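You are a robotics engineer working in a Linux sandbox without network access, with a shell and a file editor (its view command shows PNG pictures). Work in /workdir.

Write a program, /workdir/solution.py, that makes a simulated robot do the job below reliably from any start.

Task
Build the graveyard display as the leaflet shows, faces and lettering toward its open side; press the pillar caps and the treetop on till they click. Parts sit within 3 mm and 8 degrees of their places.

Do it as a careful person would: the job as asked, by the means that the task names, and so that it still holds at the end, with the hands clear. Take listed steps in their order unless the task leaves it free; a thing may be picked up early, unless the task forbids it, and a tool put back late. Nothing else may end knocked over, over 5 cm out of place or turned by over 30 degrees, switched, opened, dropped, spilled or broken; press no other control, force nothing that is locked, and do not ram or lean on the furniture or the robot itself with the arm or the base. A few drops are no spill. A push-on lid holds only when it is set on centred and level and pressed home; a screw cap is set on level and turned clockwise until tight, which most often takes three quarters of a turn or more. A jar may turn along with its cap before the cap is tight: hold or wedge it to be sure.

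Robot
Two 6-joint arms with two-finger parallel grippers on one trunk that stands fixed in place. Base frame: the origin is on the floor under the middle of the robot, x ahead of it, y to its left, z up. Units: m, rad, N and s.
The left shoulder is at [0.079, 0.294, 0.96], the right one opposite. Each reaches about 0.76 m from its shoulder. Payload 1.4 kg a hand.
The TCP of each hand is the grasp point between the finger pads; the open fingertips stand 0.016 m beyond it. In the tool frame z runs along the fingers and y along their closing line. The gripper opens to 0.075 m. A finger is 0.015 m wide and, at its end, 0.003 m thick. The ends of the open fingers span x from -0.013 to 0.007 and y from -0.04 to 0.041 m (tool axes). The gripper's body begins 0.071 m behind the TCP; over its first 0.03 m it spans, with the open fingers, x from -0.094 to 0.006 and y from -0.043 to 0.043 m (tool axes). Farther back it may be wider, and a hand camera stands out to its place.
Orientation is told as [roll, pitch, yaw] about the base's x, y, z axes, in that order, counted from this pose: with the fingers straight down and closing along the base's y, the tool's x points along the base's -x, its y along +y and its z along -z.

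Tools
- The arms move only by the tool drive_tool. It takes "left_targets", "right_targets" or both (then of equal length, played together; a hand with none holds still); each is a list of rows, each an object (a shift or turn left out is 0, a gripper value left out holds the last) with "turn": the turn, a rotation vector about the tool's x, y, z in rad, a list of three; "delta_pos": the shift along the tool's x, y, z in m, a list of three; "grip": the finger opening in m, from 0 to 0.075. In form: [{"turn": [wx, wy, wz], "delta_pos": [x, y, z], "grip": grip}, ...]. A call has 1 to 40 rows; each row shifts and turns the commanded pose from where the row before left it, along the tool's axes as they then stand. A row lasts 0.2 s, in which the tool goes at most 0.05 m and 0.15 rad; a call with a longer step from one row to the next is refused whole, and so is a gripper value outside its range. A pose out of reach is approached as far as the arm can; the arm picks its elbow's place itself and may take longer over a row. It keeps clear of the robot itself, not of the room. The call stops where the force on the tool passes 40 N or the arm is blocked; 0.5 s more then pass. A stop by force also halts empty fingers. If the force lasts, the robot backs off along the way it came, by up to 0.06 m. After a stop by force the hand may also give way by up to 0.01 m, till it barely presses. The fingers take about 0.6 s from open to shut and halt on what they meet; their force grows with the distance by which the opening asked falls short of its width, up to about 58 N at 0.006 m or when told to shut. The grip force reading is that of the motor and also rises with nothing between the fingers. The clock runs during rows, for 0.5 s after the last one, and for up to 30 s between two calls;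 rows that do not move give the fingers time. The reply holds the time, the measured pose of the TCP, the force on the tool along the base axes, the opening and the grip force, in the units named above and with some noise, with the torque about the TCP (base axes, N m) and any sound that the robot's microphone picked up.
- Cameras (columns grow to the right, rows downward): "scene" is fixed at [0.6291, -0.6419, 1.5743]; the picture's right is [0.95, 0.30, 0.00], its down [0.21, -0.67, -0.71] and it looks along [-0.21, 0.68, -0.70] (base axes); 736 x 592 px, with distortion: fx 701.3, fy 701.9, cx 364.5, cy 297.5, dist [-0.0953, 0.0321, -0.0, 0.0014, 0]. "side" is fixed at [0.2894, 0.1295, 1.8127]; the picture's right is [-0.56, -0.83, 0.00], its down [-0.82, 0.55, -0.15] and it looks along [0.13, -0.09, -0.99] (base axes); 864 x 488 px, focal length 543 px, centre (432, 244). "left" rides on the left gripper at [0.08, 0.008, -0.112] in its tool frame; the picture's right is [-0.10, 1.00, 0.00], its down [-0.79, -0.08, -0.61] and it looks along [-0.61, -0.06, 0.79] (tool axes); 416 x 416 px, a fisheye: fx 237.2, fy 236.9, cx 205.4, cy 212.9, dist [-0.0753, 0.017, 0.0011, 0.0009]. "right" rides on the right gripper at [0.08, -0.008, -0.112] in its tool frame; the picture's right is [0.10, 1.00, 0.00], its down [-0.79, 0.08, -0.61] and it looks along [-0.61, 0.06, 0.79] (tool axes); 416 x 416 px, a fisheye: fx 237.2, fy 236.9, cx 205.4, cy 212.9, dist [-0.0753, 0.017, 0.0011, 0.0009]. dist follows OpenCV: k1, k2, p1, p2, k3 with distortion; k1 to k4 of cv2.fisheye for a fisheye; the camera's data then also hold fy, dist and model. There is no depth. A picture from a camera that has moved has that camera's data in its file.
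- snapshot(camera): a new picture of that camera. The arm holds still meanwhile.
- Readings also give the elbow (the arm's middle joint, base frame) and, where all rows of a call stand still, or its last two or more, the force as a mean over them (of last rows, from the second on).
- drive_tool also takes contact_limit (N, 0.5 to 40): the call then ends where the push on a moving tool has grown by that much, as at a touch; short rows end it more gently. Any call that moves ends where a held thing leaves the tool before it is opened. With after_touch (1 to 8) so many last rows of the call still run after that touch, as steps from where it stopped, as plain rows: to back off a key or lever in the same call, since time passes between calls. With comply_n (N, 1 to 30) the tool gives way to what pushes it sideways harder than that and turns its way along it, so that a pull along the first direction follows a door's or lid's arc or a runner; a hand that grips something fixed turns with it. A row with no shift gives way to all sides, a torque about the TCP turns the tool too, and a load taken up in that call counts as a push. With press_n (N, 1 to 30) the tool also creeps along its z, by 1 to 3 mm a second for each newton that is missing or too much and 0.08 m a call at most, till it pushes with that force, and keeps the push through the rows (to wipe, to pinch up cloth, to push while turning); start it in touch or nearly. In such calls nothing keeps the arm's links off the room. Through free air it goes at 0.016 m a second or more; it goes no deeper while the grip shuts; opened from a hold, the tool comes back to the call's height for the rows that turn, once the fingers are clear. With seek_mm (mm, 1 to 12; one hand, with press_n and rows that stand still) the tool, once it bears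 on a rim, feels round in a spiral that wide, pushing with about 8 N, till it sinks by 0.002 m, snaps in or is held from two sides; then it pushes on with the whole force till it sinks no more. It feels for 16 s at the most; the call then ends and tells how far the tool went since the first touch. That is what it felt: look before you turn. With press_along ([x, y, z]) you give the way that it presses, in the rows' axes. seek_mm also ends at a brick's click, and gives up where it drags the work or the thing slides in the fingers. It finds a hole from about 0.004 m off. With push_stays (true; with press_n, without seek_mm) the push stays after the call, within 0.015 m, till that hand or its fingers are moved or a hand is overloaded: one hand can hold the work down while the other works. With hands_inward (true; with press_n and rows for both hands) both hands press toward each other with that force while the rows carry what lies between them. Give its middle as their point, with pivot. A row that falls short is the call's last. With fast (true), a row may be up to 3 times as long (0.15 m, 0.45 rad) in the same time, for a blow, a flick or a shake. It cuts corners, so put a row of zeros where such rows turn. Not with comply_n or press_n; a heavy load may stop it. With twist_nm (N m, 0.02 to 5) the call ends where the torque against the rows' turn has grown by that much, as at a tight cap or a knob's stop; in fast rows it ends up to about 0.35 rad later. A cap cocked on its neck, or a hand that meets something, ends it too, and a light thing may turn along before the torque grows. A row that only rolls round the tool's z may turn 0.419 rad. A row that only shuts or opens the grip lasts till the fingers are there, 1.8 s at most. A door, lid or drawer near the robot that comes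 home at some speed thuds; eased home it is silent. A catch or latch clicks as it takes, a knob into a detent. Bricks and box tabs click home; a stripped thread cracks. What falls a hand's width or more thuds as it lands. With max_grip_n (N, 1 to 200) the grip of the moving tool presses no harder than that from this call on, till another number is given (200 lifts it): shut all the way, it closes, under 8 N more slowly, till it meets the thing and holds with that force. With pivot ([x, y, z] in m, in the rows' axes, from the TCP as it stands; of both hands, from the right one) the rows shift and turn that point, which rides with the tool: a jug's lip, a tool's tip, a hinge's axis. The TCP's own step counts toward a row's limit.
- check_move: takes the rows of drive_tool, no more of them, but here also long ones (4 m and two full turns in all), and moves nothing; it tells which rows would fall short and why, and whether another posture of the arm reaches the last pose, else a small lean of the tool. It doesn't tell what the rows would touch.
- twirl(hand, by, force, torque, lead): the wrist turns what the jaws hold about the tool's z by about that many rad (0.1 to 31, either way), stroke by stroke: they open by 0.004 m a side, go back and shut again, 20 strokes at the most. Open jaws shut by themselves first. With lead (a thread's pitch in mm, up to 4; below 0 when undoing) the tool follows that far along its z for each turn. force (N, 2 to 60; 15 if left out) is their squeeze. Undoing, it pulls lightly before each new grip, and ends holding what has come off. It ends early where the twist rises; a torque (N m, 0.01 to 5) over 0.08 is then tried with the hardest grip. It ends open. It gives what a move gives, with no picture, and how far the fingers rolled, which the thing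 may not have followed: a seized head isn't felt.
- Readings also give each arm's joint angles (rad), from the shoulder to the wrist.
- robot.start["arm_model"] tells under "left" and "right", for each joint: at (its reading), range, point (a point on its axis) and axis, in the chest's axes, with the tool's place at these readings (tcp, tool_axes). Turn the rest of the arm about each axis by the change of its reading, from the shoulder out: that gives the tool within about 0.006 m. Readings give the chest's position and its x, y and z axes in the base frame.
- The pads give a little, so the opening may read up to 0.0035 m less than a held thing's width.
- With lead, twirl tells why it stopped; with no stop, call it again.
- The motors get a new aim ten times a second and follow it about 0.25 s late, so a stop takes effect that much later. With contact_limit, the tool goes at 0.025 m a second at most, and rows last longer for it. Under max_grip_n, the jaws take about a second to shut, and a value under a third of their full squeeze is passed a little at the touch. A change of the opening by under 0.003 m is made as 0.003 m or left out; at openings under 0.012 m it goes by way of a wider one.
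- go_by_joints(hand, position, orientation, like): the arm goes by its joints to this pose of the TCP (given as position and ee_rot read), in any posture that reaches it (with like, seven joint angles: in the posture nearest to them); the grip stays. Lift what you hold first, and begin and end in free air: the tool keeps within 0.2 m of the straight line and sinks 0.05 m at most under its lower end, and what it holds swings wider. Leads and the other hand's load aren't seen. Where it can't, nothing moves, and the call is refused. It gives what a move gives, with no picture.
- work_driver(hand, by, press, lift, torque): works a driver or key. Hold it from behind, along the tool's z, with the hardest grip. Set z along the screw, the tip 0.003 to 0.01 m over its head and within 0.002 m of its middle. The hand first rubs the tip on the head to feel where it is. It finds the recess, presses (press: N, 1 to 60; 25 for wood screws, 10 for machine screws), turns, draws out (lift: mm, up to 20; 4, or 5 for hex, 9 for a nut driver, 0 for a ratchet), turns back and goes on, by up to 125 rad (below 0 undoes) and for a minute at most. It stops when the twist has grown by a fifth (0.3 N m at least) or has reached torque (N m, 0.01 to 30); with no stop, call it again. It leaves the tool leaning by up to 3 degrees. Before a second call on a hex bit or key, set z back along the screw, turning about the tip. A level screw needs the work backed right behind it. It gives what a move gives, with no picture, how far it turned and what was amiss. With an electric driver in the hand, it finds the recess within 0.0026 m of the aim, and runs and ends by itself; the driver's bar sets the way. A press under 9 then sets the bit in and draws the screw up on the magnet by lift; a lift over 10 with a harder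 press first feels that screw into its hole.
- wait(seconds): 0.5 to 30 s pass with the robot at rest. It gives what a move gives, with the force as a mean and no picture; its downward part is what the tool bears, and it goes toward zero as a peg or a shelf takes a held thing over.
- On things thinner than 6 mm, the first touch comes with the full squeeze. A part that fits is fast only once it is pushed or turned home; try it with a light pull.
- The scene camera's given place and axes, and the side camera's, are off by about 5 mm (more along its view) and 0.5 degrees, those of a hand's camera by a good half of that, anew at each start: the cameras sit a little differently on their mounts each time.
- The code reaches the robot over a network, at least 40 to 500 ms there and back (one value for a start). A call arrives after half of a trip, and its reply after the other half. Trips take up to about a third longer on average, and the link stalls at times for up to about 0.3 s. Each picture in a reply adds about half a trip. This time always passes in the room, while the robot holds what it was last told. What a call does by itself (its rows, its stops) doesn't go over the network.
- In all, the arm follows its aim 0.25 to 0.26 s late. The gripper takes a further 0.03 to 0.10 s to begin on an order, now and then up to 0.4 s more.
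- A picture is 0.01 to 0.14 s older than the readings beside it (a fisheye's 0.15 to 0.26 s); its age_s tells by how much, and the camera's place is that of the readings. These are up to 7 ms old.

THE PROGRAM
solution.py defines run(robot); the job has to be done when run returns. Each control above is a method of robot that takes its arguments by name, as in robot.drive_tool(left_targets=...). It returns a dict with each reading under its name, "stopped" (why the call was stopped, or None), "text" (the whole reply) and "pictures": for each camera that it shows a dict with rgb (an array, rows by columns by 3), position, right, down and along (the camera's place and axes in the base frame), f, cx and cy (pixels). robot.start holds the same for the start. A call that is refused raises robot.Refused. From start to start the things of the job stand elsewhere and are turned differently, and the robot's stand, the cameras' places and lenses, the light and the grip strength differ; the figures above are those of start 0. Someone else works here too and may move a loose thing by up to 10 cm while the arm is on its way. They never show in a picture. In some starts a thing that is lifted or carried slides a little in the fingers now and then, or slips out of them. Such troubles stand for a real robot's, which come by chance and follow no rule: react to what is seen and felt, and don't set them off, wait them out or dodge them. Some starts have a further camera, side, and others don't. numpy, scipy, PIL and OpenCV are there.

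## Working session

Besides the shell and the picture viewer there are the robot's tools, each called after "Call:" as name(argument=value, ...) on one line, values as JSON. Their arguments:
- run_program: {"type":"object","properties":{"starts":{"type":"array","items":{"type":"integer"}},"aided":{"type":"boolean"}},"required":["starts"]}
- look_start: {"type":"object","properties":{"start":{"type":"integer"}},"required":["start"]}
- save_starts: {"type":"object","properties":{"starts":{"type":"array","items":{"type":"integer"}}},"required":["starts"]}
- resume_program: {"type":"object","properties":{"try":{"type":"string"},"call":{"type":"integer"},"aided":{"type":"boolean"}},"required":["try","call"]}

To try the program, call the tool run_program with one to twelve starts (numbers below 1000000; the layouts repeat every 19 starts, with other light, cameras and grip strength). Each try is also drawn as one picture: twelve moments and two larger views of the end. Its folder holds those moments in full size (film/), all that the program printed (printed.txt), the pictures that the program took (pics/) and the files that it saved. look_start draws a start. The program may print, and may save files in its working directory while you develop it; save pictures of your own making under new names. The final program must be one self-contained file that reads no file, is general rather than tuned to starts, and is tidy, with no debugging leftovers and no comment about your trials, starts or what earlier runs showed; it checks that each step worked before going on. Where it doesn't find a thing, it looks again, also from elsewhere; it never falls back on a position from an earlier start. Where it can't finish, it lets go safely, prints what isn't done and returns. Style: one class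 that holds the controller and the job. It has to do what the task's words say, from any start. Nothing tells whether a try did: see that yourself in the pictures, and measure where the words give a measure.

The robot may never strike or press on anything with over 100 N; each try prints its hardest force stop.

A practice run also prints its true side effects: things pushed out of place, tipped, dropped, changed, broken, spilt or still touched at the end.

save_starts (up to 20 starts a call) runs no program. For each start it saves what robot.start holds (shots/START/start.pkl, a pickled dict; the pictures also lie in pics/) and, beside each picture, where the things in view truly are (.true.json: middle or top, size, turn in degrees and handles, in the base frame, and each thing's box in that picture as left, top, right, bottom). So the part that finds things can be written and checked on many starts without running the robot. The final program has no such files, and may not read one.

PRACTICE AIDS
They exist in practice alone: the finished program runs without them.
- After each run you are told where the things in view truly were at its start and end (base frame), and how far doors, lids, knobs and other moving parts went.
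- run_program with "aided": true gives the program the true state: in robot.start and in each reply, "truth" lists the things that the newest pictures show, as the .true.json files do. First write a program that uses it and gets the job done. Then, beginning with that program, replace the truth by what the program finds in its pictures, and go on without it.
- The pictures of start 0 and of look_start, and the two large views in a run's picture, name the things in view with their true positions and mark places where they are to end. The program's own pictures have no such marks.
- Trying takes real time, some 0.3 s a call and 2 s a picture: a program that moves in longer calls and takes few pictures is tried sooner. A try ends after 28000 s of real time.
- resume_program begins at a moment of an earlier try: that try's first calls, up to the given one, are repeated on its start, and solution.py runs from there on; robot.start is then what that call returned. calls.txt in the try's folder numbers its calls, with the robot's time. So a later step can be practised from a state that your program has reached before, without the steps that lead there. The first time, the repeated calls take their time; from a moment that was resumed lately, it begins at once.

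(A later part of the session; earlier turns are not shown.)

```bash
cd /workdir && wc -l src/*.py && ls tools tmp | head -150
```

```text
   105 src/a_geometry.py
   121 src/b_shapes.py
   232 src/b_things.py
   283 src/c_vision.py
   173 src/c_vision2.py
   115 src/d_arms.py
   201 src/d_grasps.py
   431 src/e_core.py
   334 src/f_find.py
   344 src/g_plan.py
   455 src/h_handle.py
   249 src/i_job.py
     4 src/z_run.py
  3047 total
tmp:
R.pkl
R2.pkl
a.png
all.py
b.png
beam.py
c.png
cal.py
d1.txt
d2.txt
dryA.txt
dryB.txt
e1.py
e10.py
e11.py
e12.py
e13.py
e2.py
e20.py
e21.py
e3.py
e30.py
e31.py
e32.py
e4.py
e5.py
e6.py
e7.py
e8.py
e9.py
final.py
fits.pkl
fits2.pkl
hand.pkl
hand.py
hand2.pkl
held.py
hull.npy
lay.py
lenses.pkl
main.py
mounts.pkl
o1.txt
o2.txt
out
p1.py
plinth.pkl
r.py
r2.py
r3.py
rect.py
segs.pkl
shape2_cap.pkl
shape2_doll.pkl
shape2_tree.pkl
shape_doll.pkl
shape_ghost.pkl
shape_headstone.pkl
shape_mound.pkl
shape_orange.pkl
shape_pillar.pkl
shape_rack.pkl
shape_stand.pkl
shape_yellow.pkl
shapes.py
src_0130
src_0200
src_0255b
src_0300
src_0340
src_044
src_045
src_047
src_0500
src_0530
src_054
src_058
src_0600
src_0610
surv.py
sv0.pkl
sv1.pkl
sv13.pkl
sv15.pkl
sv2.pkl
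sv5.pkl
sv7.pkl
sv9.pkl
t1.py
t10.py
t100.py
t101.py
t102.py
t103.py
t104.py
t105.py
t106.py
t107.py
t108.py
t109.py
t11.py
t110.py
t111.py
t112.py
t113.py
t114.py
t115.py
t12.py
t120.py
t121.py
t122.py
t123.py
t13.py
t130.py
t131.py
t132.py
t133.py
t14.py
t140.py
t2.py
t20.py
t200.py
t200a.txt
t200b.txt
t201.py
t202.py
t203.py
t204.py
t205.py
t206.py
t207.py
t21.py
t210.py
t211.py
t212.py
t213.py
t214.py
t215.py
t216.py
t217.py
t218.py
t219.py
t22.py
t23.py
t230.py
t24.py
t25.py
t26.py
t27.py
```

```bash
cd /workdir && cat src/h_handle.py
```

```text
    # ------------------------------------------------------------ handling

    def travel(self, arm, tool, gap=None, rest=0):
        """Bring the tool to a pose by a clear route, setting the fingers on the way."""
        goal = solve_arm(arm.side, inverse(arm.root.place) @ tool)[0]
        for strictness in (0.75, 0.6, 0.45, 0.3):
            postures = self.route(arm, goal, arm.gap if gap is None else gap, strictness)
            if postures is not None:
                break
        else:
            raise RuntimeError("no clear route")
        path, before = [], arm.angles
        for posture in postures[1:]:
            q = posture - arm.flaws[6:12]
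            q = posture - flaw_table(arm.side, q, np.sign(q - before)) @ arm.flaws
            rows = int(np.max(np.abs(q - before) / [0.05, 0.06, 0.07, 0.1, 0.1, 0.1])) + 2
            path += [before + (q - before) * (0.5 - 0.5 * np.cos(np.pi * k / rows)) for k in range(1, rows + 1)]
            before = q
        arm.parked = False
        self.follow(arm, path, rest, **({} if gap is None else {"grip": gap}))
        if norm(self.where(arm)[:3, 3] - tool[:3, 3]) > 0.025:
            raise RuntimeError("the arm did not get through")

    def park(self, arm):
        if not arm.parked:
            self.travel(arm, pose((0.28, 0.45 * arm.side, 0.98), hand_turn(0, 15 * DEG)))
            arm.parked = True

    def retreat(self, arm):
        """Draw the hand up out of whatever stands on the table."""
        if not arm.held and self.where(arm)[2, 3] < TABLE + 0.08:
            self.glide(arm, self.where(arm) @ pose(-Z * 0.025), 3)
        rise = TABLE + 0.11 + 0.03 * bool(arm.held) - self.where(arm)[2, 3]
        tools = np.array([shifted(self.where(arm), Z * share * rise) for share in (1, 0.75, 0.5, 0.25)])
        fitting = np.isfinite(self.strain(arm, tools)[1])
        if rise > 0.005 and fitting.any():
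            self.glide(arm, tools[fitting.argmax()], 5)

    def check_room(self, arm, tool, gap, without):
        """Make sure that the arm can take this pose as things are known to stand now."""
        postures, strain = self.strain(arm, tool[None])
        if not np.isfinite(strain[0]) or self.room_for(arm, postures, gap, self.obstacles(without))[0] < -1.5 * MM:
            raise RuntimeError("there is no room for the hand")

    def widest(self, thing, move):
        """The widest useful opening with which the fingers get to a thing."""
        postures = self.strain(move.arm, self.stance(thing) @ move.grasp @ np.array([pose(-Z * back) for back in (0, 0.015, 0.03)]))[0]
        obstacles = self.obstacles([thing])
        room = self.room_for(move.arm, postures, move.opening, obstacles).min()
        for extra in (10 * MM, 6 * MM, 3 * MM):
            if self.room_for(move.arm, postures, move.opening + extra, obstacles).min() > min(room - 0.2 * MM, (OPENING + extra) / 2):
                return min(move.opening + extra, WIDE)
        return move.opening

    def approach(self, arm, tool):
        """Bring the tool to a pose along its fingers, anew if it lands beside it. Tells whether it got there."""
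        trim, back = np.zeros(3), -STAND_OFF * tool[:3, 2]
        for allowed in (2 * MM, 2.5 * MM, 3.2 * MM, 4.5 * MM):
            self.land(arm, shifted(tool, -trim), apply(tool, FINGERTIPS), back)
            error = (self.where(arm) - tool)[:3, 3]
            self.note("landed", difference(self.where(arm), tool), arm)
            if norm(error) < allowed:
                return True
            if norm(error) > 7 * MM:
                break
            trim += 0.4 * error
        self.glide(arm, shifted(tool, back), 4)
        return False

    def reach(self, thing, move):
        """Bring the fingers to a thing, after a last look at it."""
        arm, gap = move.arm, move.opening and self.widest(thing, move)
        self.park(self.other(arm))
        self.travel(arm, self.stance(thing) @ move.grasp @ pose(-Z * STAND_OFF), gap or None, 3)
        if not gap:
            self.set_grip(arm, 0, max_grip_n=200)
            if arm.gap > 1.5 * MM:
                self.set_grip(arm, 30 * MM)
                raise RuntimeError("the fingers have shut on something")
        view = self.snapshot(arm)
        if thing is self.plinth or thing.parent is self.plinth:
            self.need_plinth(view)
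        if thing is not self.plinth:
            self.loosen(thing, (0.5, 0.5, 0, 2 * (thing.parent is self.rack), 0, 1))
            self.find_again(view, thing, (6, 6, 2, 3, 3, 10))
        self.notice_gaps(view)
        tool = self.stance(thing) @ move.grasp
        self.check_room(arm, tool, gap, [thing, None if gap else self.seated.get("trunk")])
        if not self.approach(arm, tool):
            self.shake(thing)
            raise RuntimeError(f"the fingers do not get to the {thing.kind.name}")

    def shake(self, thing):
        """Allow that the fingers have pushed a thing aside or askew."""
        self.loosen(thing, (3, 3, 0, 0, 0, 3) if thing is self.plinth else (3, 3, 0.5, 5, 5, 6))

    def pinch(self, thing, move):
        arm = move.arm
        self.reach(thing, move)
        if thing.kind.name != "fence":
            self.set_grip(arm, 0, max_grip_n=12 if move.leaning else 200)
        elif move.leaning and abs(move.grasp[1, 2]) > np.sin(SLOT_LEAN):
            self.pinch_softly(arm, move.opening)
        else:
            if move.width > 10 * MM:
                self.glide(arm, self.where(arm) @ pose(Z * 3 * MM), 2, 1, free=False)
            self.set_grip(arm, 0, max_grip_n=200)
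        self.note("grip", arm, move)
        if not max(move.width - 4.5 * MM, 1.2 * MM) < arm.gap < move.width + (12 if move.leaning else 4) * MM:
            self.release(arm, move.opening)
            self.shake(thing)
            raise RuntimeError(f"the fingers did not get the {thing.kind.name}")

    def pinch_softly(self, arm, opening):
        """Shut the fingers on a slanting panel just so far that they will still hold it once it lies flat between them."""
        for _ in range(4):
            self.set_grip(arm, SOFT_PINCH, max_grip_n=200)
            self.note("soft", arm.gap * 1e3, arm.squeeze, (arm.gap - arm.squeeze / GRIP_RATE) * 1e3)
            if arm.gap - arm.squeeze / GRIP_RATE < SOFT_PINCH + 0.5 * MM:
                return
            self.set_grip(arm, opening)
        self.set_grip(arm, 0)

    def take(self, thing, move):
        """Pinch a thing as the move says and lift it. A slanting pinch stays light until the thing is out of its slot."""
        arm = move.arm
        self.pinch(thing, move)
        start, across = self.where(arm), (self.stance(thing) @ move.held)[:3, 1]
        self.unseat(thing)
        self.attach(thing, arm)
        held = thing.place @ move.held
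        middle = apply(held, move.spot)
        thing.place = shifted(turned_about(thing.place, middle, least_turn(held[:3, 1], Y)), -Y * middle[1])
        settled = thing.slot.start + np.array([1, 3, 5])
        self.covariance[settled] = self.covariance[:, settled] = 0
        arm.held, arm.pinch, thing.setbacks = thing, middle * [1, 0, 1], 0
        askew = 5 if move.leaning and thing.kind.name != "fence" else 0.7
        self.loosen(thing, (1.5, 0.25, 2.5, askew, 4, askew) if move.leaning else (0.3, 0.25, 0.3, 0.7, 1, 0.7), arm.pinch)
        if move.leaning:
            if thing.kind.name != "fence":
                self.glide(arm, shifted(start, Z * 16 * MM), 5, 1, free=False)
            self.draw_out(arm, start, across * (across @ start[:3, 2]) * (thing.kind.name == "fence"), move.width)
        self.glide(arm, shifted(start, Z * move.lift), 5, 3)
        self.track_held(self.snapshot(arm))

    def draw_out(self, arm, start, slant, width):
        """Pull ever harder on a thing that a slanting pinch may jam in its slot, until it is free. Then hold it fast.

        Part way out, the pull is eased and the hand lets the thing lean into line with the fingers, so that it does not spring."""
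        aim, force, level = start, 2.5, 0
        for _ in range(32):
            risen = (self.where(arm) - start)[2, 3]
            if risen > (13 if arm.gap < width + 0.5 * MM else 28) * MM or force > 12:
                break
            if risen > level + 4.5 * MM and arm.gap > width:
                aim, force, level = shifted(start, -0.035 * slant * (1 - 0.14 / max(norm(slant), 0.14))), 2, risen
            self.press(arm, self.readings_for(arm, shifted(aim, Z * risen)), force * (Z + 0.5 * slant * (force > 2)),
                       apply(self.where(arm), arm.pinch))
            self.note("pull", force, arm.gap * 1e3, arm.squeeze, difference(self.where(arm), start) / UNITS)
            force += 0.7
        self.send(arm, [arm.command] * 5, grip=0, max_grip_n=200)

    def release(self, arm, gap):
        """Let go and draw the hand back along its fingers."""
        if arm.held:
            self.attach(arm.held, None)
            arm.held = None
        if gap:
            self.set_grip(arm, gap)
        self.glide(arm, self.where(arm) @ pose(-Z * STAND_OFF), 4, 3)

    def track_held(self, view):
        """Find how the held thing lies in the fingers now. A panel that is held by its faces stays in the plane of the pads."""
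        arm, thing = view.arm, view.arm.held
        if arm.gap < 1.2 * MM:
            self.drop(arm)
        by_faces = thing.kind.name == "fence" and arm.gap < 10 * MM
        play = np.where(IN_PLANE | (not by_faces), 1, 0.15)
        self.loosen(thing, play * (0.15, 0.03, 0.15, 0.1, 0.3, 0.1), arm.pinch)
        if self.screened(view, thing):
            return
        if by_faces:
            self.find_swing(view)
        for slack in ((1, 0.1, 3, 0.5, 4, 0.5), (4, 0.5, 5, 3, 20, 3)):
            if self.track(view, thing, play * slack, arm.pinch):
                return
        raise RuntimeError(f"the {thing.kind.name} is not held as it should be")

    def find_swing(self, view):
        """Find by how much a held panel has turned in the pinch. Seen edge-on, it shows too little for one fit to follow."""
        arm, thing, angles, known = view.arm, view.arm.held, np.arange(-40, 41, 4), self.covariance.copy()
        self.loosen(thing, (1.5, 0.1, 1.5, 0.3, 3, 0.3), arm.pinch)
        firmness, self.covariance = np.linalg.inv(self.foresee(arm.camera, thing)[1]), known
        starts = [inverse(arm.camera.place) @ turned_about(thing.place, arm.pinch, Y * angle * DEG) for angle in angles]
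        bodies = [Record(shape=thing.shape, place=start, prior=(start, firmness), roughness=lambda place: model_spread(thing, place))
                  for start in starts]
        box = pixel_box(view.lens, np.vstack([apply(start, thing.shape.frame) for start in starts]), 6)
        backdrop, usable = self.backdrop(view, box, [thing]), view.usable[box[1]:box[3], box[0]:box[2]]
        misfits = np.array([np.log1p(match(view, [body] + backdrop, box, [1, 1, 0.5, 0, 0]).misfit[usable] / 6).sum() for body in bodies])
        best = np.argmin(misfits + np.where(angles, 30 + np.abs(angles), 0))
        self.note("swing", angles[np.argmin(misfits)], angles[best], float(misfits[angles == 0][0] - misfits.min()))
        if angles[best]:
            thing.place = nudged(thing.place, difference(arm.camera.place @ bodies[best].place, thing.place) * IN_PLANE)
            slide = 0.5 + 0.06 * abs(angles[best])
            self.loosen(thing, (slide, 0.03, slide, 0.1, 2, 0.1), arm.pinch)

    def put_down(self, thing, move):
        """Set the held thing on the table."""
        arm = move.arm
        goal = move.tool @ inverse(move.held)
        self.travel(arm, shifted(goal, Z * 0.03) @ inverse(thing.place), rest=3)
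        view = self.snapshot(arm)
        self.loosen(thing, (0.15, 0.03, 0.15, 0.1, 0.3, 0.1), arm.pinch)
        self.track(view, thing, (1, 0.1, 3, 0.5, 4, 0.5), arm.pinch)
        self.glide(arm, shifted(goal, -Z * 0.5 * MM) @ inverse(thing.place), 6, 1, free=False)
        self.release(arm, move.width + OPENING)
        if lean_of(thing.place) < (thing.kind.rights + 8) * DEG:
            middle = apply(thing.place, thing.shape.middle)
            upright = turn(least_turn(thing.place[:3, 2], Z)) @ thing.place[:3, :3]
            self.reset(thing, None, resting(thing.shape, upright, *middle[:2]), (2, 2, 0.1, 0.1, 0.1, 3))
        else:
            self.loosen(thing, (1.5, 1.5, 1, 3, 3, 4))
        self.find_again(self.snapshot(arm), thing, (6, 6, 1, 5, 5, 10))

    def seat_pose(self, seat):
        """Where a seat truly is, given how the parts that carry it stand."""
        place = self.where(getattr(self, seat.base)) @ seat.place
        tops = [apply(self.where(self.seated[name]), (0, 0, 0.06)) for name in seat.on if name in self.seated]
        if tops and len(tops) == len(seat.on):
            place[:2, 3] = np.mean(tops, 0)[:2]
        if len(tops) == 2:
            place[:3, :3] = rot_z(np.arctan2(*(tops[1] - tops[0])[1::-1]))
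        return place

    def need_plinth(self, view):
        """Track the plinth in a view and tell whether it shows there. If it has been moved, all plans are void."""
        before = self.where(self.plinth)
        seen = self.watch_plinth(view)
        if self.plinth.lost or norm(self.where(self.plinth)[:3, 3] - before[:3, 3]) > 0.012:
            raise RuntimeError("the plinth is not where it was")
        return seen

    def sight_seat(self, arm, seat, first):
        """Look at the held thing and at what is to carry it. The first look must show the place; a later one may be too low."""
        view = self.snapshot(arm)
        seen = self.need_plinth(view) if seat.base == "plinth" else self.track(view, getattr(self, seat.base), np.zeros(6))
        self.track_held(view)
        for name in seat.on:
            self.loosen(self.seated[name], (0.1, 0.1, 0, 0.15, 0.15, 0.3))
            if self.track(view, self.seated[name], (0.3, 0.3, 0.3, 1, 1, 2)):
                seen = True
            else:
                self.doubtful |= self.in_plain_sight(view, self.seated[name])
        if not seen and seat.base == "plinth" and (first or self.overlooks_plinth(view)):
            self.doubtful = True
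            raise RuntimeError(f"the {seat.name}'s place is not in sight")

    def likely_gap(self, thing, seat, misses):
        """The shift from the seat that is most likely to fit, given the tool poses that did not."""
        base = getattr(self, seat.base)
        slope = both(self.where(base)[:3, :3]) @ self.relate(base, thing)[1]
        spread = (slope @ self.covariance @ slope.T)[:2, :2]
        grid = np.stack(np.meshgrid(*[np.arange(-24, 25) * 0.25 * MM] * 2), -1)
        belief = 0
        for share, wider in ((0.7, spread + np.eye(2) * (0.35 * MM) ** 2), (0.3, 6 * spread + np.eye(2) * (0.8 * MM) ** 2)):
            belief += share / np.sqrt(np.linalg.det(wider)) * np.exp(-0.5 * np.sum(grid @ np.linalg.inv(wider) * grid, -1))
        middle = self.seat_pose(seat)[:2, 3]
        for miss in misses:
            tried = (self.where(base) @ miss @ thing.place)[:2, 3] - middle
            belief *= 1 - 0.6 * np.exp(-0.5 * np.sum((grid - tried) ** 2, -1) / (0.55 * MM) ** 2)
        return np.r_[grid.reshape(-1, 2)[blurred(belief, 2.5).argmax()], 0]

    def insert(self, thing, seat, move):
        """Lower the held thing into its seat. Where it meets the rim, lift it and try again."""
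        arm, base = move.arm, getattr(self, seat.base)
        spin = pose(rotation=self.seat_pose(seat)[:3, :3].T @ (move.tool @ inverse(move.held))[:3, :3])

        def tool(height, aside=np.zeros(3)):
            return shifted(self.seat_pose(seat) @ spin, aside + Z * height) @ inverse(thing.place)

        def offset():
            return self.where(thing)[:3, 3] - self.seat_pose(seat)[:3, 3]

        def lower(height, rows, rest=1):
            self.glide(arm, shifted(aim, Z * (height - offset()[2] + (self.where(arm) - aim)[2, 3])), rows, rest, free=False)

        def sink():
            """Go down by stages for as long as the thing follows and does not just slide or turn in the fingers."""
            while True:
                before = offset()[2]
                lower(max(before - 13 * MM, -4 * MM), 4, 2)
                if not 2 * MM < offset()[2] < before - 9 * MM:
                    self.track_held(self.snapshot(arm))
                    if not 2 * MM < offset()[2] < before - 5 * MM or lean_of(self.where(thing)) > 5 * DEG:
                        break
            self.note("down", offset(), aside, seat, arm)
            return ((offset()[2] < max(5 * MM, 0.35 * rim) or seat.clicks) and norm(offset()[:2]) < 5 * MM
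                    and lean_of(self.where(thing)) < 12 * DEG)

        rim = seat.depth
        sighting_height = TABLE + LOW_VIEW + 8 * MM - (tool(0) @ arm.camera.place)[2, 3]
        self.travel(arm, tool(max(rim + HOVER, sighting_height)), rest=3)
        self.sight_seat(arm, seat, True)
        self.check_room(arm, tool(0), move.width, [thing])
        trim, gain, misses = np.zeros(3), 0.8, []
        for attempt in range(18):
            looking = attempt % 6 == 0
            height = rim + (7 if looking else 0.5) * MM
            aside = self.likely_gap(thing, seat, misses)
            aim = tool(height, aside - trim)
            self.land(arm, aim, self.seat_pose(seat)[:3, 3] + Z * height, Z * 12 * MM, 3 if looking else 1)
            error = (offset() - aside - Z * height) * [1, 1, looking]
            self.note("hover", offset(), aside, seat, arm)
            trim, gain = trim + gain * error, max(0.3, gain / (1 + gain))
            if looking:
                self.sight_seat(arm, seat, False)
            elif norm(error) < 1.8 * MM:
                misses.append(self.relate(base, arm)[0])
                lower(max(rim - 7 * MM, -2 * MM), 4)
                misses.append(self.relate(base, arm)[0])
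                self.note("try", offset(), aside, seat, arm)
                if seat.kind.name == "cap":
                    thing.fast = offset()[2] < rim - 1.5 * MM and self.click(arm, thing.place[:3, 3], self.where(thing)[:3, 3])
                    if thing.fast:
                        return
                elif offset()[2] < rim - 3 * MM:
                    if sink():
                        return
                    lower(rim + 3 * MM, 3)
                    self.check_room(arm, tool(0), move.width, [thing])
                elif len(misses) <= 2:
                    touching = self.relate(base, thing)[0]
                    touching[2, 3] += rim - 0.7 * MM - offset()[2]
                    self.fuse([sighting(base, thing, touching, np.diag([0, 0, (0.7 * MM) ** -2, 0, 0, 0]))])
        self.glide(arm, tool(rim + HOVER), 3)
        thing.setbacks, self.doubtful = thing.setbacks + 1, self.doubtful or bool(seat.on)
        raise RuntimeError(f"the {thing.kind.name} does not go in")

    def click(self, arm, tip, over, hardest=34):
        """Press down ever harder with a point of the tool, keeping it over a point, for as long as something resists.

        Tells whether something clicked."""
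        start = shifted(self.where(arm), (over - apply(self.where(arm), tip)) * [1, 1, 0])
        point, trim, heard = apply(start, tip), np.zeros(3), self.clicks
        for force in range(6, hardest + 1, 4):
            drift = apply(self.where(arm), tip) - point
            if norm(drift) > (8 + 0.2 * force) * MM:
                break
            trim -= 0.6 * drift * [1, 1, 0]
            reply = self.press(arm, self.readings_for(arm, shifted(start, trim + drift * Z)), -Z * force, point)
            self.note("press", force, (apply(self.where(arm), tip) - point) / MM, arm.force, reply["stopped"], self.clicks - heard)
            if self.clicks > heard or reply["stopped"]:
                break
        self.press(arm, arm.angles, np.zeros(3), point)
        return self.clicks > heard

    def place(self, thing, seat, move):
        """Put the held thing into a seat, let go and see how it stands."""
        arm, base = move.arm, getattr(self, seat.base)
        self.insert(thing, seat, move)
        self.release(arm, move.width + OPENING)
        loose = seat.clicks and not thing.fast
        place = inverse(self.where(base)) @ pose(self.seat_pose(seat)[:3, 3] + Z * 3 * MM * loose, rot_z(yaw_of(thing.place)))
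        self.reset(thing, base, place, (0.7, 0.7, 2, 2, 2, 3) if loose else (0.3, 0.3, 0.3, 1, 1, 2))
        view = self.snapshot(arm)
        self.watch_plinth(view)
        expected, known = thing.place, self.covariance.copy()
        if not (self.track(view, thing, (3, 3, 5, 6, 6, 6)) and self.sits(thing, seat)):
            thing.place, self.covariance, self.doubtful = expected, known, True
        self.note("placed", thing, seat, not self.doubtful)
        if seat.base == "plinth":
            self.seated[seat.name] = thing

    def sits(self, thing, seat):
        """Whether a part is in its seat; one that is yet to be pressed on may still stand higher."""
        place, goal = self.where(thing), self.seat_pose(seat)
        step = (place[:3, 3] - goal[:3, 3]) / MM
        spin = wrap(yaw_of(place) - yaw_of(goal), 2 * np.pi / thing.kind.turns)
        if seat.clicks:
            return thing.fast or norm(step[:2]) < 3 and step[2] < 7
        return (thing.faced and norm(step[:2]) < 2.8 and -4 < step[2] < 2.5 and lean_of(place) < 7 * DEG
                and (thing.kind.turns == ROUND or abs(spin) < (5 if thing.kind.name in ("doll", "ghost") else 10) * DEG))

    def carry(self, things, goals=None, seat=None):
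        """Make the next move toward bringing one of the things to a goal pose, or out of the way."""
        self.busy = things[0]
        move = self.plan(things, goals, seat)
        if not move and self.busy.failures and self.busy.parent not in self.arms:
            move = self.make_room(things, goals, seat)
        if not move and self.busy.parent in self.arms:
            move = self.any_way_down(self.busy)
        if not move:
            for thing in things:
                if thing.kind.name == "fence" and thing.parent is None and lean_of(thing.place) > 45 * DEG:
                    return self.rake(thing)
            raise RuntimeError(f"no way to move the {self.busy.kind.name}")
        thing = self.busy = move.thing
        self.note("plan", thing, seat.name if seat else "aside " + thing.kind.name, move)
        self.park(self.other(move.arm))
        if not move.arm.held:
            self.take(thing, move)
            slip = difference(inverse(thing.place), move.held)
            if norm(slip[:3]) > 6 * MM or norm(slip[3:]) > 8 * DEG:
                return
        if move.seat:
            self.place(thing, move.seat, move)
        else:
            self.put_down(thing, move)

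    def rake(self, thing):
        """Slide a lying fence that the fingers cannot pinch where it is, and look for it anew."""
        self.busy, move = thing, self.raking(thing)
        if not move:
            raise RuntimeError("the fence is out of reach")
        self.note("rake", move.arm.name, move.cost, move.shift * 1e3, apply(move.grasp, FINGERTIPS) * 1e3)
        self.reach(thing, move)
        arm, start = move.arm, self.where(move.arm)
        for share in (0, 0.25, 0.5, 0.75, 1):
            aim = shifted(start, share * move.shift + Z * (self.where(arm) - start)[2, 3])
            self.press(arm, self.readings_for(arm, aim), 3 * move.shift / RAKE * (share > 0) - 7 * Z, apply(aim, FINGERTIPS))
            self.note("raked", difference(self.where(arm), start) / UNITS, arm.force)
        thing.place = shifted(thing.place, (self.where(arm) - start)[:3, 3] * [1, 1, 0])
        self.press(arm, arm.angles, np.zeros(3), apply(start, FINGERTIPS))
        self.release(arm, 0)
        self.lose(thing)
        thing.failures += 1

    def press_treetop(self, seat):
        """Press the treetop on with the shut fingers in its fork, holding the trunk upright."""
        tree = self.busy = self.seated[seat.name]
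        options, obstacles = [], self.obstacles([tree, self.seated["trunk"]])
        for arm in self.arms:
            tools = self.where(tree) @ FORK_PRESSES
            postures, strain = self.strain(arm, np.array([tools, tools @ pose(-Z * STAND_OFF)]))
            costs = strain.max(0) + np.where(self.room_for(arm, postures[0], 0, obstacles) > 2 * MM, 0, np.inf)
            costs += 0.4 * (np.arange(len(tools)) > 1) + self.chance.exponential(0.3 * tree.failures, len(tools))
            options += [Record(arm=arm, grasp=grasp, opening=0, cost=cost) for grasp, cost in zip(FORK_PRESSES, costs)]
        move = min(options, key=lambda move: move.cost)
        if not np.isfinite(move.cost):
            raise RuntimeError("the treetop is out of reach")
        self.note("fork", move.arm.name, move.cost)
        self.reach(tree, move)
        home = pose((self.where(self.plinth) @ seat.place)[:3, 3], rot_z(yaw_of(self.where(tree))))
        tree.fast |= self.click(move.arm, FINGERTIPS, apply(home, FORK), 10 if tree.fast else 34)
        self.release(move.arm, 0)
        self.reset(tree, self.plinth, inverse(self.where(self.plinth)) @ home, (1.5, 1.5, 0.5 if tree.fast else 2.5, 2, 2, 3))
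        view = self.snapshot(move.arm)
        self.watch_plinth(view)
        if not self.track(view, tree, (6, 6, 2, 6, 6, 8)) and not tree.fast:
            self.lose(tree)
        self.note("placed", tree, seat, tree.fast)
        if not self.done(seat):
            self.doubtful = True
            raise RuntimeError("the treetop is not on yet")
```

```bash
cd /workdir && cat src/i_job.py src/z_run.py
```

```text
    # ------------------------------------------------------------ moving the plinth within reach

    def hardship(self, places):
        """For poses of the plinth: how hard the arms would find it to fill the open seats."""
        roots = np.array([arm.root.place[:2, 3] for arm in self.arms])
        fetching = (np.maximum(np.linalg.norm(roots - self.where(self.rack)[:2, 3], axis=1) - 0.56, 0) / 0.05) ** 2
        total = np.zeros(len(places))
        for seat in SEATS:
            if self.done(seat):
                continue
            if seat.kind.name == "fence":
                strains = [self.strain(arm, (places @ seat.place)[:, None] @ FENCE_HOLDS)[1].min(1) for arm in self.arms]
                total += np.minimum(np.min(strains + (fetching - fetching.min())[:, None], 0), 30)
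            else:
                distances = np.linalg.norm((places @ seat.place)[:, None, :2, 3] - roots, axis=-1).min(1)
                total += (np.maximum(distances - (0.5 if seat.clicks else 0.54), 0) / (0.04 if seat.clicks else 0.06)) ** 2
        return total

    def better_place(self):
        """A shift of the plinth that is worth making and the parts in its way, or None."""
        here, bench = self.where(self.plinth), self.where(self.rack)
        now = self.hardship(here[None])[0]
        if now < (12 if self.drags else 5):
            return None
        grid = np.stack(np.meshgrid(np.arange(-0.03, 0.42, 0.01), np.arange(-0.175, 0.02, 0.01), [0]), -1).reshape(-1, 3)
        shifts = (apply(bench, grid) - here[:3, 3]) * [1, 1, 0]
        places = np.array([shifted(here, shift) for shift in shifts])
        corners = (inverse(bench) @ places) @ np.array([(x * MM, y * MM, 0, 1) for x, y in CORNERS.values()]).T
        costs = self.hardship(places) + 6 * np.linalg.norm(shifts, axis=1) + (np.maximum(-0.225 - corners[:, 1].min(1), 0) / 0.015) ** 4
        shifts, costs = shifts[costs < now], costs[costs < now]
        ways = np.linspace(0, 1, 7)[:, None, None, None] * (shifts @ here[:3, :3])[:, None, :2]
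        blockers = []
        for thing in self.things:
            points = thinned(apply(inverse(here) @ self.where(thing), thing.kind.points)[:, :2], 0.012)
            if thing is self.leaflet:
                points = apply(inverse(here) @ self.where(thing), np.linspace((-0.21, 0, 0), (0.21, 0, 0), 30))[:, :2]
            if thing.lost or thing is self.plinth or thing.parent is self.plinth:
                continue
            room = np.abs(points - ways).max(-1).min(-1) - 0.084
            if thing in self.parts and thing.parent is None:
                blocking = (room.min(0) < np.minimum(0.012, room[0] - 0.002)) | (room[-1] < 0.012)
                blockers.append((thing, blocking))
                costs = costs + 0.7 * blocking
            else:
                costs = costs + np.where(room.min(0) < np.minimum(0.008, room[0] - 0.001), np.inf, 0)
        if not len(costs) or costs.min() > now - 2:
            return None
        best = costs.argmin()
        self.note("drag", shifts[best] * 1e3, now, costs[best], [thing.kind.name for thing, blocking in blockers if blocking[best]])
        return shifts[best], [thing for thing, blocking in blockers if blocking[best]]

    def drag(self, shift):
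        """Slide the plinth, holding it by two free pegs or by a part that stands in a square pocket."""
        self.busy, options = self.plinth, []
        riders = [thing for thing in self.things if thing is self.plinth or thing.parent is self.plinth]
        carriers = {name for seat in SEATS if seat.name in self.seated for name in seat.on}
        for handle in [self.plinth] + [thing for name, thing in self.seated.items() if name not in carriers
                                       and thing.kind.name in ("mound", "headstone", "pillar")]:
            grasps = grasp_table(handle.kind)
            station = self.source_station(handle, grasps)
            station.costs += self.make_station(grasps, shifted(station.place, shift)).costs
            station.checked = np.isinf(station.costs)
            for index, arm in enumerate(self.arms):
                self.check_station(station, grasps, index, np.zeros(len(grasps.costs)), self.obstacles([handle]))
                costs = np.where(station.checked[index], station.costs[index], np.inf)
                for choice in zip(*np.unravel_index(np.argsort(costs, None)[:5], costs.shape)):
                    move = make_move(arm, grasps, *choice)
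                    move.thing, move.cost = handle, costs[choice]
                    postures = self.strain(arm, (shifted(station.place, shift) @ move.grasp)[None])[0]
                    if np.isfinite(move.cost) and self.room_for(arm, postures, move.opening, self.obstacles(riders))[0] > 2 * MM:
                        options.append(move)
        if not options:
            raise RuntimeError("the plinth cannot be brought within reach")
        move = min(options, key=lambda move: move.cost)
        self.note("handle", move.thing.kind.name, move.arm.name, move.cost, move.width * 1e3)
        self.pinch(move.thing, move)
        arm, start = move.arm, self.where(move.arm)
        self.glide(arm, shifted(start, shift), 4 + int(norm(shift) / 0.008), 1, free=False)
        place = self.where(arm) @ inverse(start) @ self.where(self.plinth)
        self.reset(self.plinth, None, pose((*place[:2, 3], TABLE), rot_z(yaw_of(place))), (2, 2, 0, 0, 0, 2))
        self.release(arm, move.opening)
        self.drags += 1
        self.need_plinth(self.snapshot(arm))

    # ------------------------------------------------------------ the job

    def done(self, seat):
        thing = self.seated.get(seat.name)
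        if thing and seat.name == "treetop":
            return thing.fast and norm((thing.place[:3, 3] - seat.place[:3, 3])[:2]) < 2.5 * MM
        return bool(thing)

    def locked(self, seat):
        """Whether a seat's part carries another, or is shut in by a cap."""
        return any(seat.name in other.on or other.clicks and set(other.on) & set(seat.on)
                   for other in SEATS if other.name in self.seated and other is not seat)

    def take_stock(self):
        """Count the parts as seated that sit in their seats."""
        for seat in SEATS:
            thing = self.occupant(seat)
            if (seat.name not in self.seated and thing and self.sits(thing, seat) and all(name in self.seated for name in seat.on)
                    and (thing.fast or seat.kind.name != "cap")):
                self.attach(thing, self.plinth)
                self.seated[seat.name] = thing

    def second_opinion(self, view, thing):
        """The step from where a part on the plinth is taken to be to where one view shows it, or None if it is not there.

        What the view cannot tell is not a number."""
        known = self.covariance.copy()
        self.loosen(thing, SEAT_DOUBT)
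        found, self.covariance = self.fit(view, thing), known
        if not found or found.misfit > 0.9 or found.backing < -0.1:
            return None
        camera = self.relate(self.plinth, view.arm.camera)[0]
        scaled = both(camera[:3, :3]) * (SEAT_DOUBT * UNITS)[:, None]
        left = np.diag(np.linalg.inv(np.eye(6) + scaled @ found.information @ scaled.T))
        self.note("opinion", thing, found, np.where(left < 0.5, difference(camera @ found.place, thing.place) / UNITS, np.nan))
        return np.where(left < 0.5, difference(camera @ found.place, thing.place), np.nan)

    def audit(self):
        """Look at the display from several sides and count out the parts that most views show to be amiss."""
        seats = [seat for seat in SEATS if seat.name in self.seated]
        middles = np.array([apply(self.where(self.seated[seat.name]), seat.kind.shape.middle) for seat in seats])
        opinions = {seat.name: [] for seat in seats}
        for view in islice(self.views_of(middles + Z * 0.012, np.ones((len(seats), len(SIDES))), self.arms, 0.18), 4):
            for seat in seats:
                if not self.plinth.lost and self.in_plain_sight(view, self.seated[seat.name]):
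                    opinions[seat.name].append(self.second_opinion(view, self.seated[seat.name]))
        self.doubtful = self.plinth.lost
        for seat in seats[::-1]:
            thing, steps = self.seated[seat.name], [step for step in opinions[seat.name] if step is not None]
            thing.place = nudged(thing.place, np.nanmedian(steps + [np.zeros(6)], 0))
            self.note("placed", thing, seat, self.sits(thing, seat), len(steps), len(opinions[seat.name]))
            if thing.fast or self.locked(seat):
                continue
            if len(opinions[seat.name]) > 2 * len(steps):
                self.lose(thing)
            elif not self.sits(thing, seat):
                self.loosen(thing, SEAT_DOUBT)
                self.unseat(thing)

    def fill(self, seat, strays):
        """Make the next move toward filling a seat, if possible with a part that strays on the plinth."""
        things = [arm.held for arm in self.arms if arm.held] or strays or [
            thing for thing in self.parts if thing.kind is seat.kind and not thing.lost and thing not in self.seated.values()]
        if not things:
            raise RuntimeError(f"no {seat.kind.name} is to be found")
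        if not things[0].faced and things[0].parent not in self.arms:
            self.busy = things[0]
            self.inspect(things[0])
        if things[0].faced:
            spins = FACE_SPINS[::3] if seat.name == "treetop" else FACE_SPINS[:1]
            self.carry(things, self.seat_pose(seat) @ spins, seat)
        else:
            spots = self.free_spots(things[0], self.obstacles(things))
            self.carry(things, [pose((x, y, TABLE), rot_z(yaw * DEG)) for x, y in spots for yaw in (-110, -90, -70)])

    def step(self):
        """Do the next thing that the job needs. Tells whether there was any."""
        self.busy, self.reserved = None, []
        held = [arm.held for arm in self.arms if arm.held]
        if not self.surveyed:
            self.survey()
            return True
        if self.plinth.lost:
            self.search(self.plinth)
            return True
        self.take_stock()
        seat = next((seat for seat in SEATS if not self.done(seat)), None)
        stage = "whole" if seat is None else seat.kind.name if seat.kind.name in ("pillar", "cap") else None
        lost = [thing for thing in self.parts if thing.lost and thing.searches < (4 if seat and thing.kind is seat.kind else 2)]
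        strays = [thing for thing in self.parts if not thing.lost and thing not in self.seated.values() and not held
                  and np.all(np.abs(apply(self.relate(self.plinth, thing)[0], thing.shape.middle)[:2]) < 0.09)]
        patience = len(self.seated) + sum(thing.failures for thing in self.parts)
        better = seat and self.plinth.failures < 3 + patience and self.better_place()
        if better:
            swept = [apply(shifted(self.where(self.plinth), k * better[0]), self.plinth.shape.solids[0].corners) for k in (0, 1)]
            self.reserved = [make_obstacle(model([solid(np.vstack(swept) / MM, "grass")]), np.eye(4), 0.012)]
        if self.doubtful and self.seated:
            self.audit()
        elif held and (better or seat is None or held[0].kind is not seat.kind or held[0].setbacks > 1 and held[0].setbacks % 3 != 1):
            self.carry(held)
        elif lost and not held:
            self.search(min(lost, key=lambda thing: thing.searches))
        elif stage and stage not in self.audited and not held:
            self.audit()
            if all(self.done(other) for other in SEATS[:SEATS.index(seat) if seat else None]):
                self.audited.add(stage)
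        elif seat is None:
            return False
        elif any(thing.kind is not seat.kind for thing in strays):
            self.carry([thing for thing in strays if thing.kind is not seat.kind][:1])
        elif better and better[1]:
            self.carry(better[1])
        elif better:
            self.drag(better[0])
        elif seat.name in self.seated:
            self.press_treetop(seat)
        else:
            self.fill(seat, strays)
        return True

    def blame(self, thing):
        """Count a failure against a thing. After every second one a loose part is looked for anew."""
        thing.failures += 1
        thing.setbacks += 1
        if thing.failures % 2 == 0 and thing in self.parts and thing.parent not in self.arms and thing not in self.seated.values():
            self.lose(thing)

    def build(self):
        """Work until the display stands, or until too much has gone wrong."""
        troubles, shaken = 0, False
        for _ in range(200):
            self.note("keep", "")
            try:
                if shaken:
                    shaken = False
                    for arm in self.arms:
                        self.retreat(arm)
                if not self.step():
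                    break
            except Exception as trouble:
                self.note("trouble", trouble)
                print(f"Setback: {trouble}.")
                troubles, shaken = troubles + 1, True
                if self.busy:
                    self.blame(self.busy)
                if troubles > 30:
                    break
        self.finish()

    def let_go(self, arm):
        """Lower what the hand holds until it touches, and release it."""
        if arm.held:
            lowest = apply(self.where(arm.held), arm.held.shape.corners)[:, 2].min()
            self.glide(arm, shifted(self.where(arm), Z * (TABLE - lowest)), 12, free=False, contact_limit=8)
            self.release(arm, arm.gap + OPENING)

    def finish(self):
        """Let go, draw both hands clear and say what is not done."""
        for action, arm in product((self.let_go, self.retreat, self.park), self.arms):
            try:
                action(arm)
            except Exception as trouble:
                print(f"Setback with the {arm.name} arm: {trouble}.")
        undone = [seat.name for seat in SEATS if not self.done(seat)]
        print("Not done: " + ", ".join(undone) + "." if undone else "The graveyard display is built.")


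def run(robot):
    Builder(robot).build()
```

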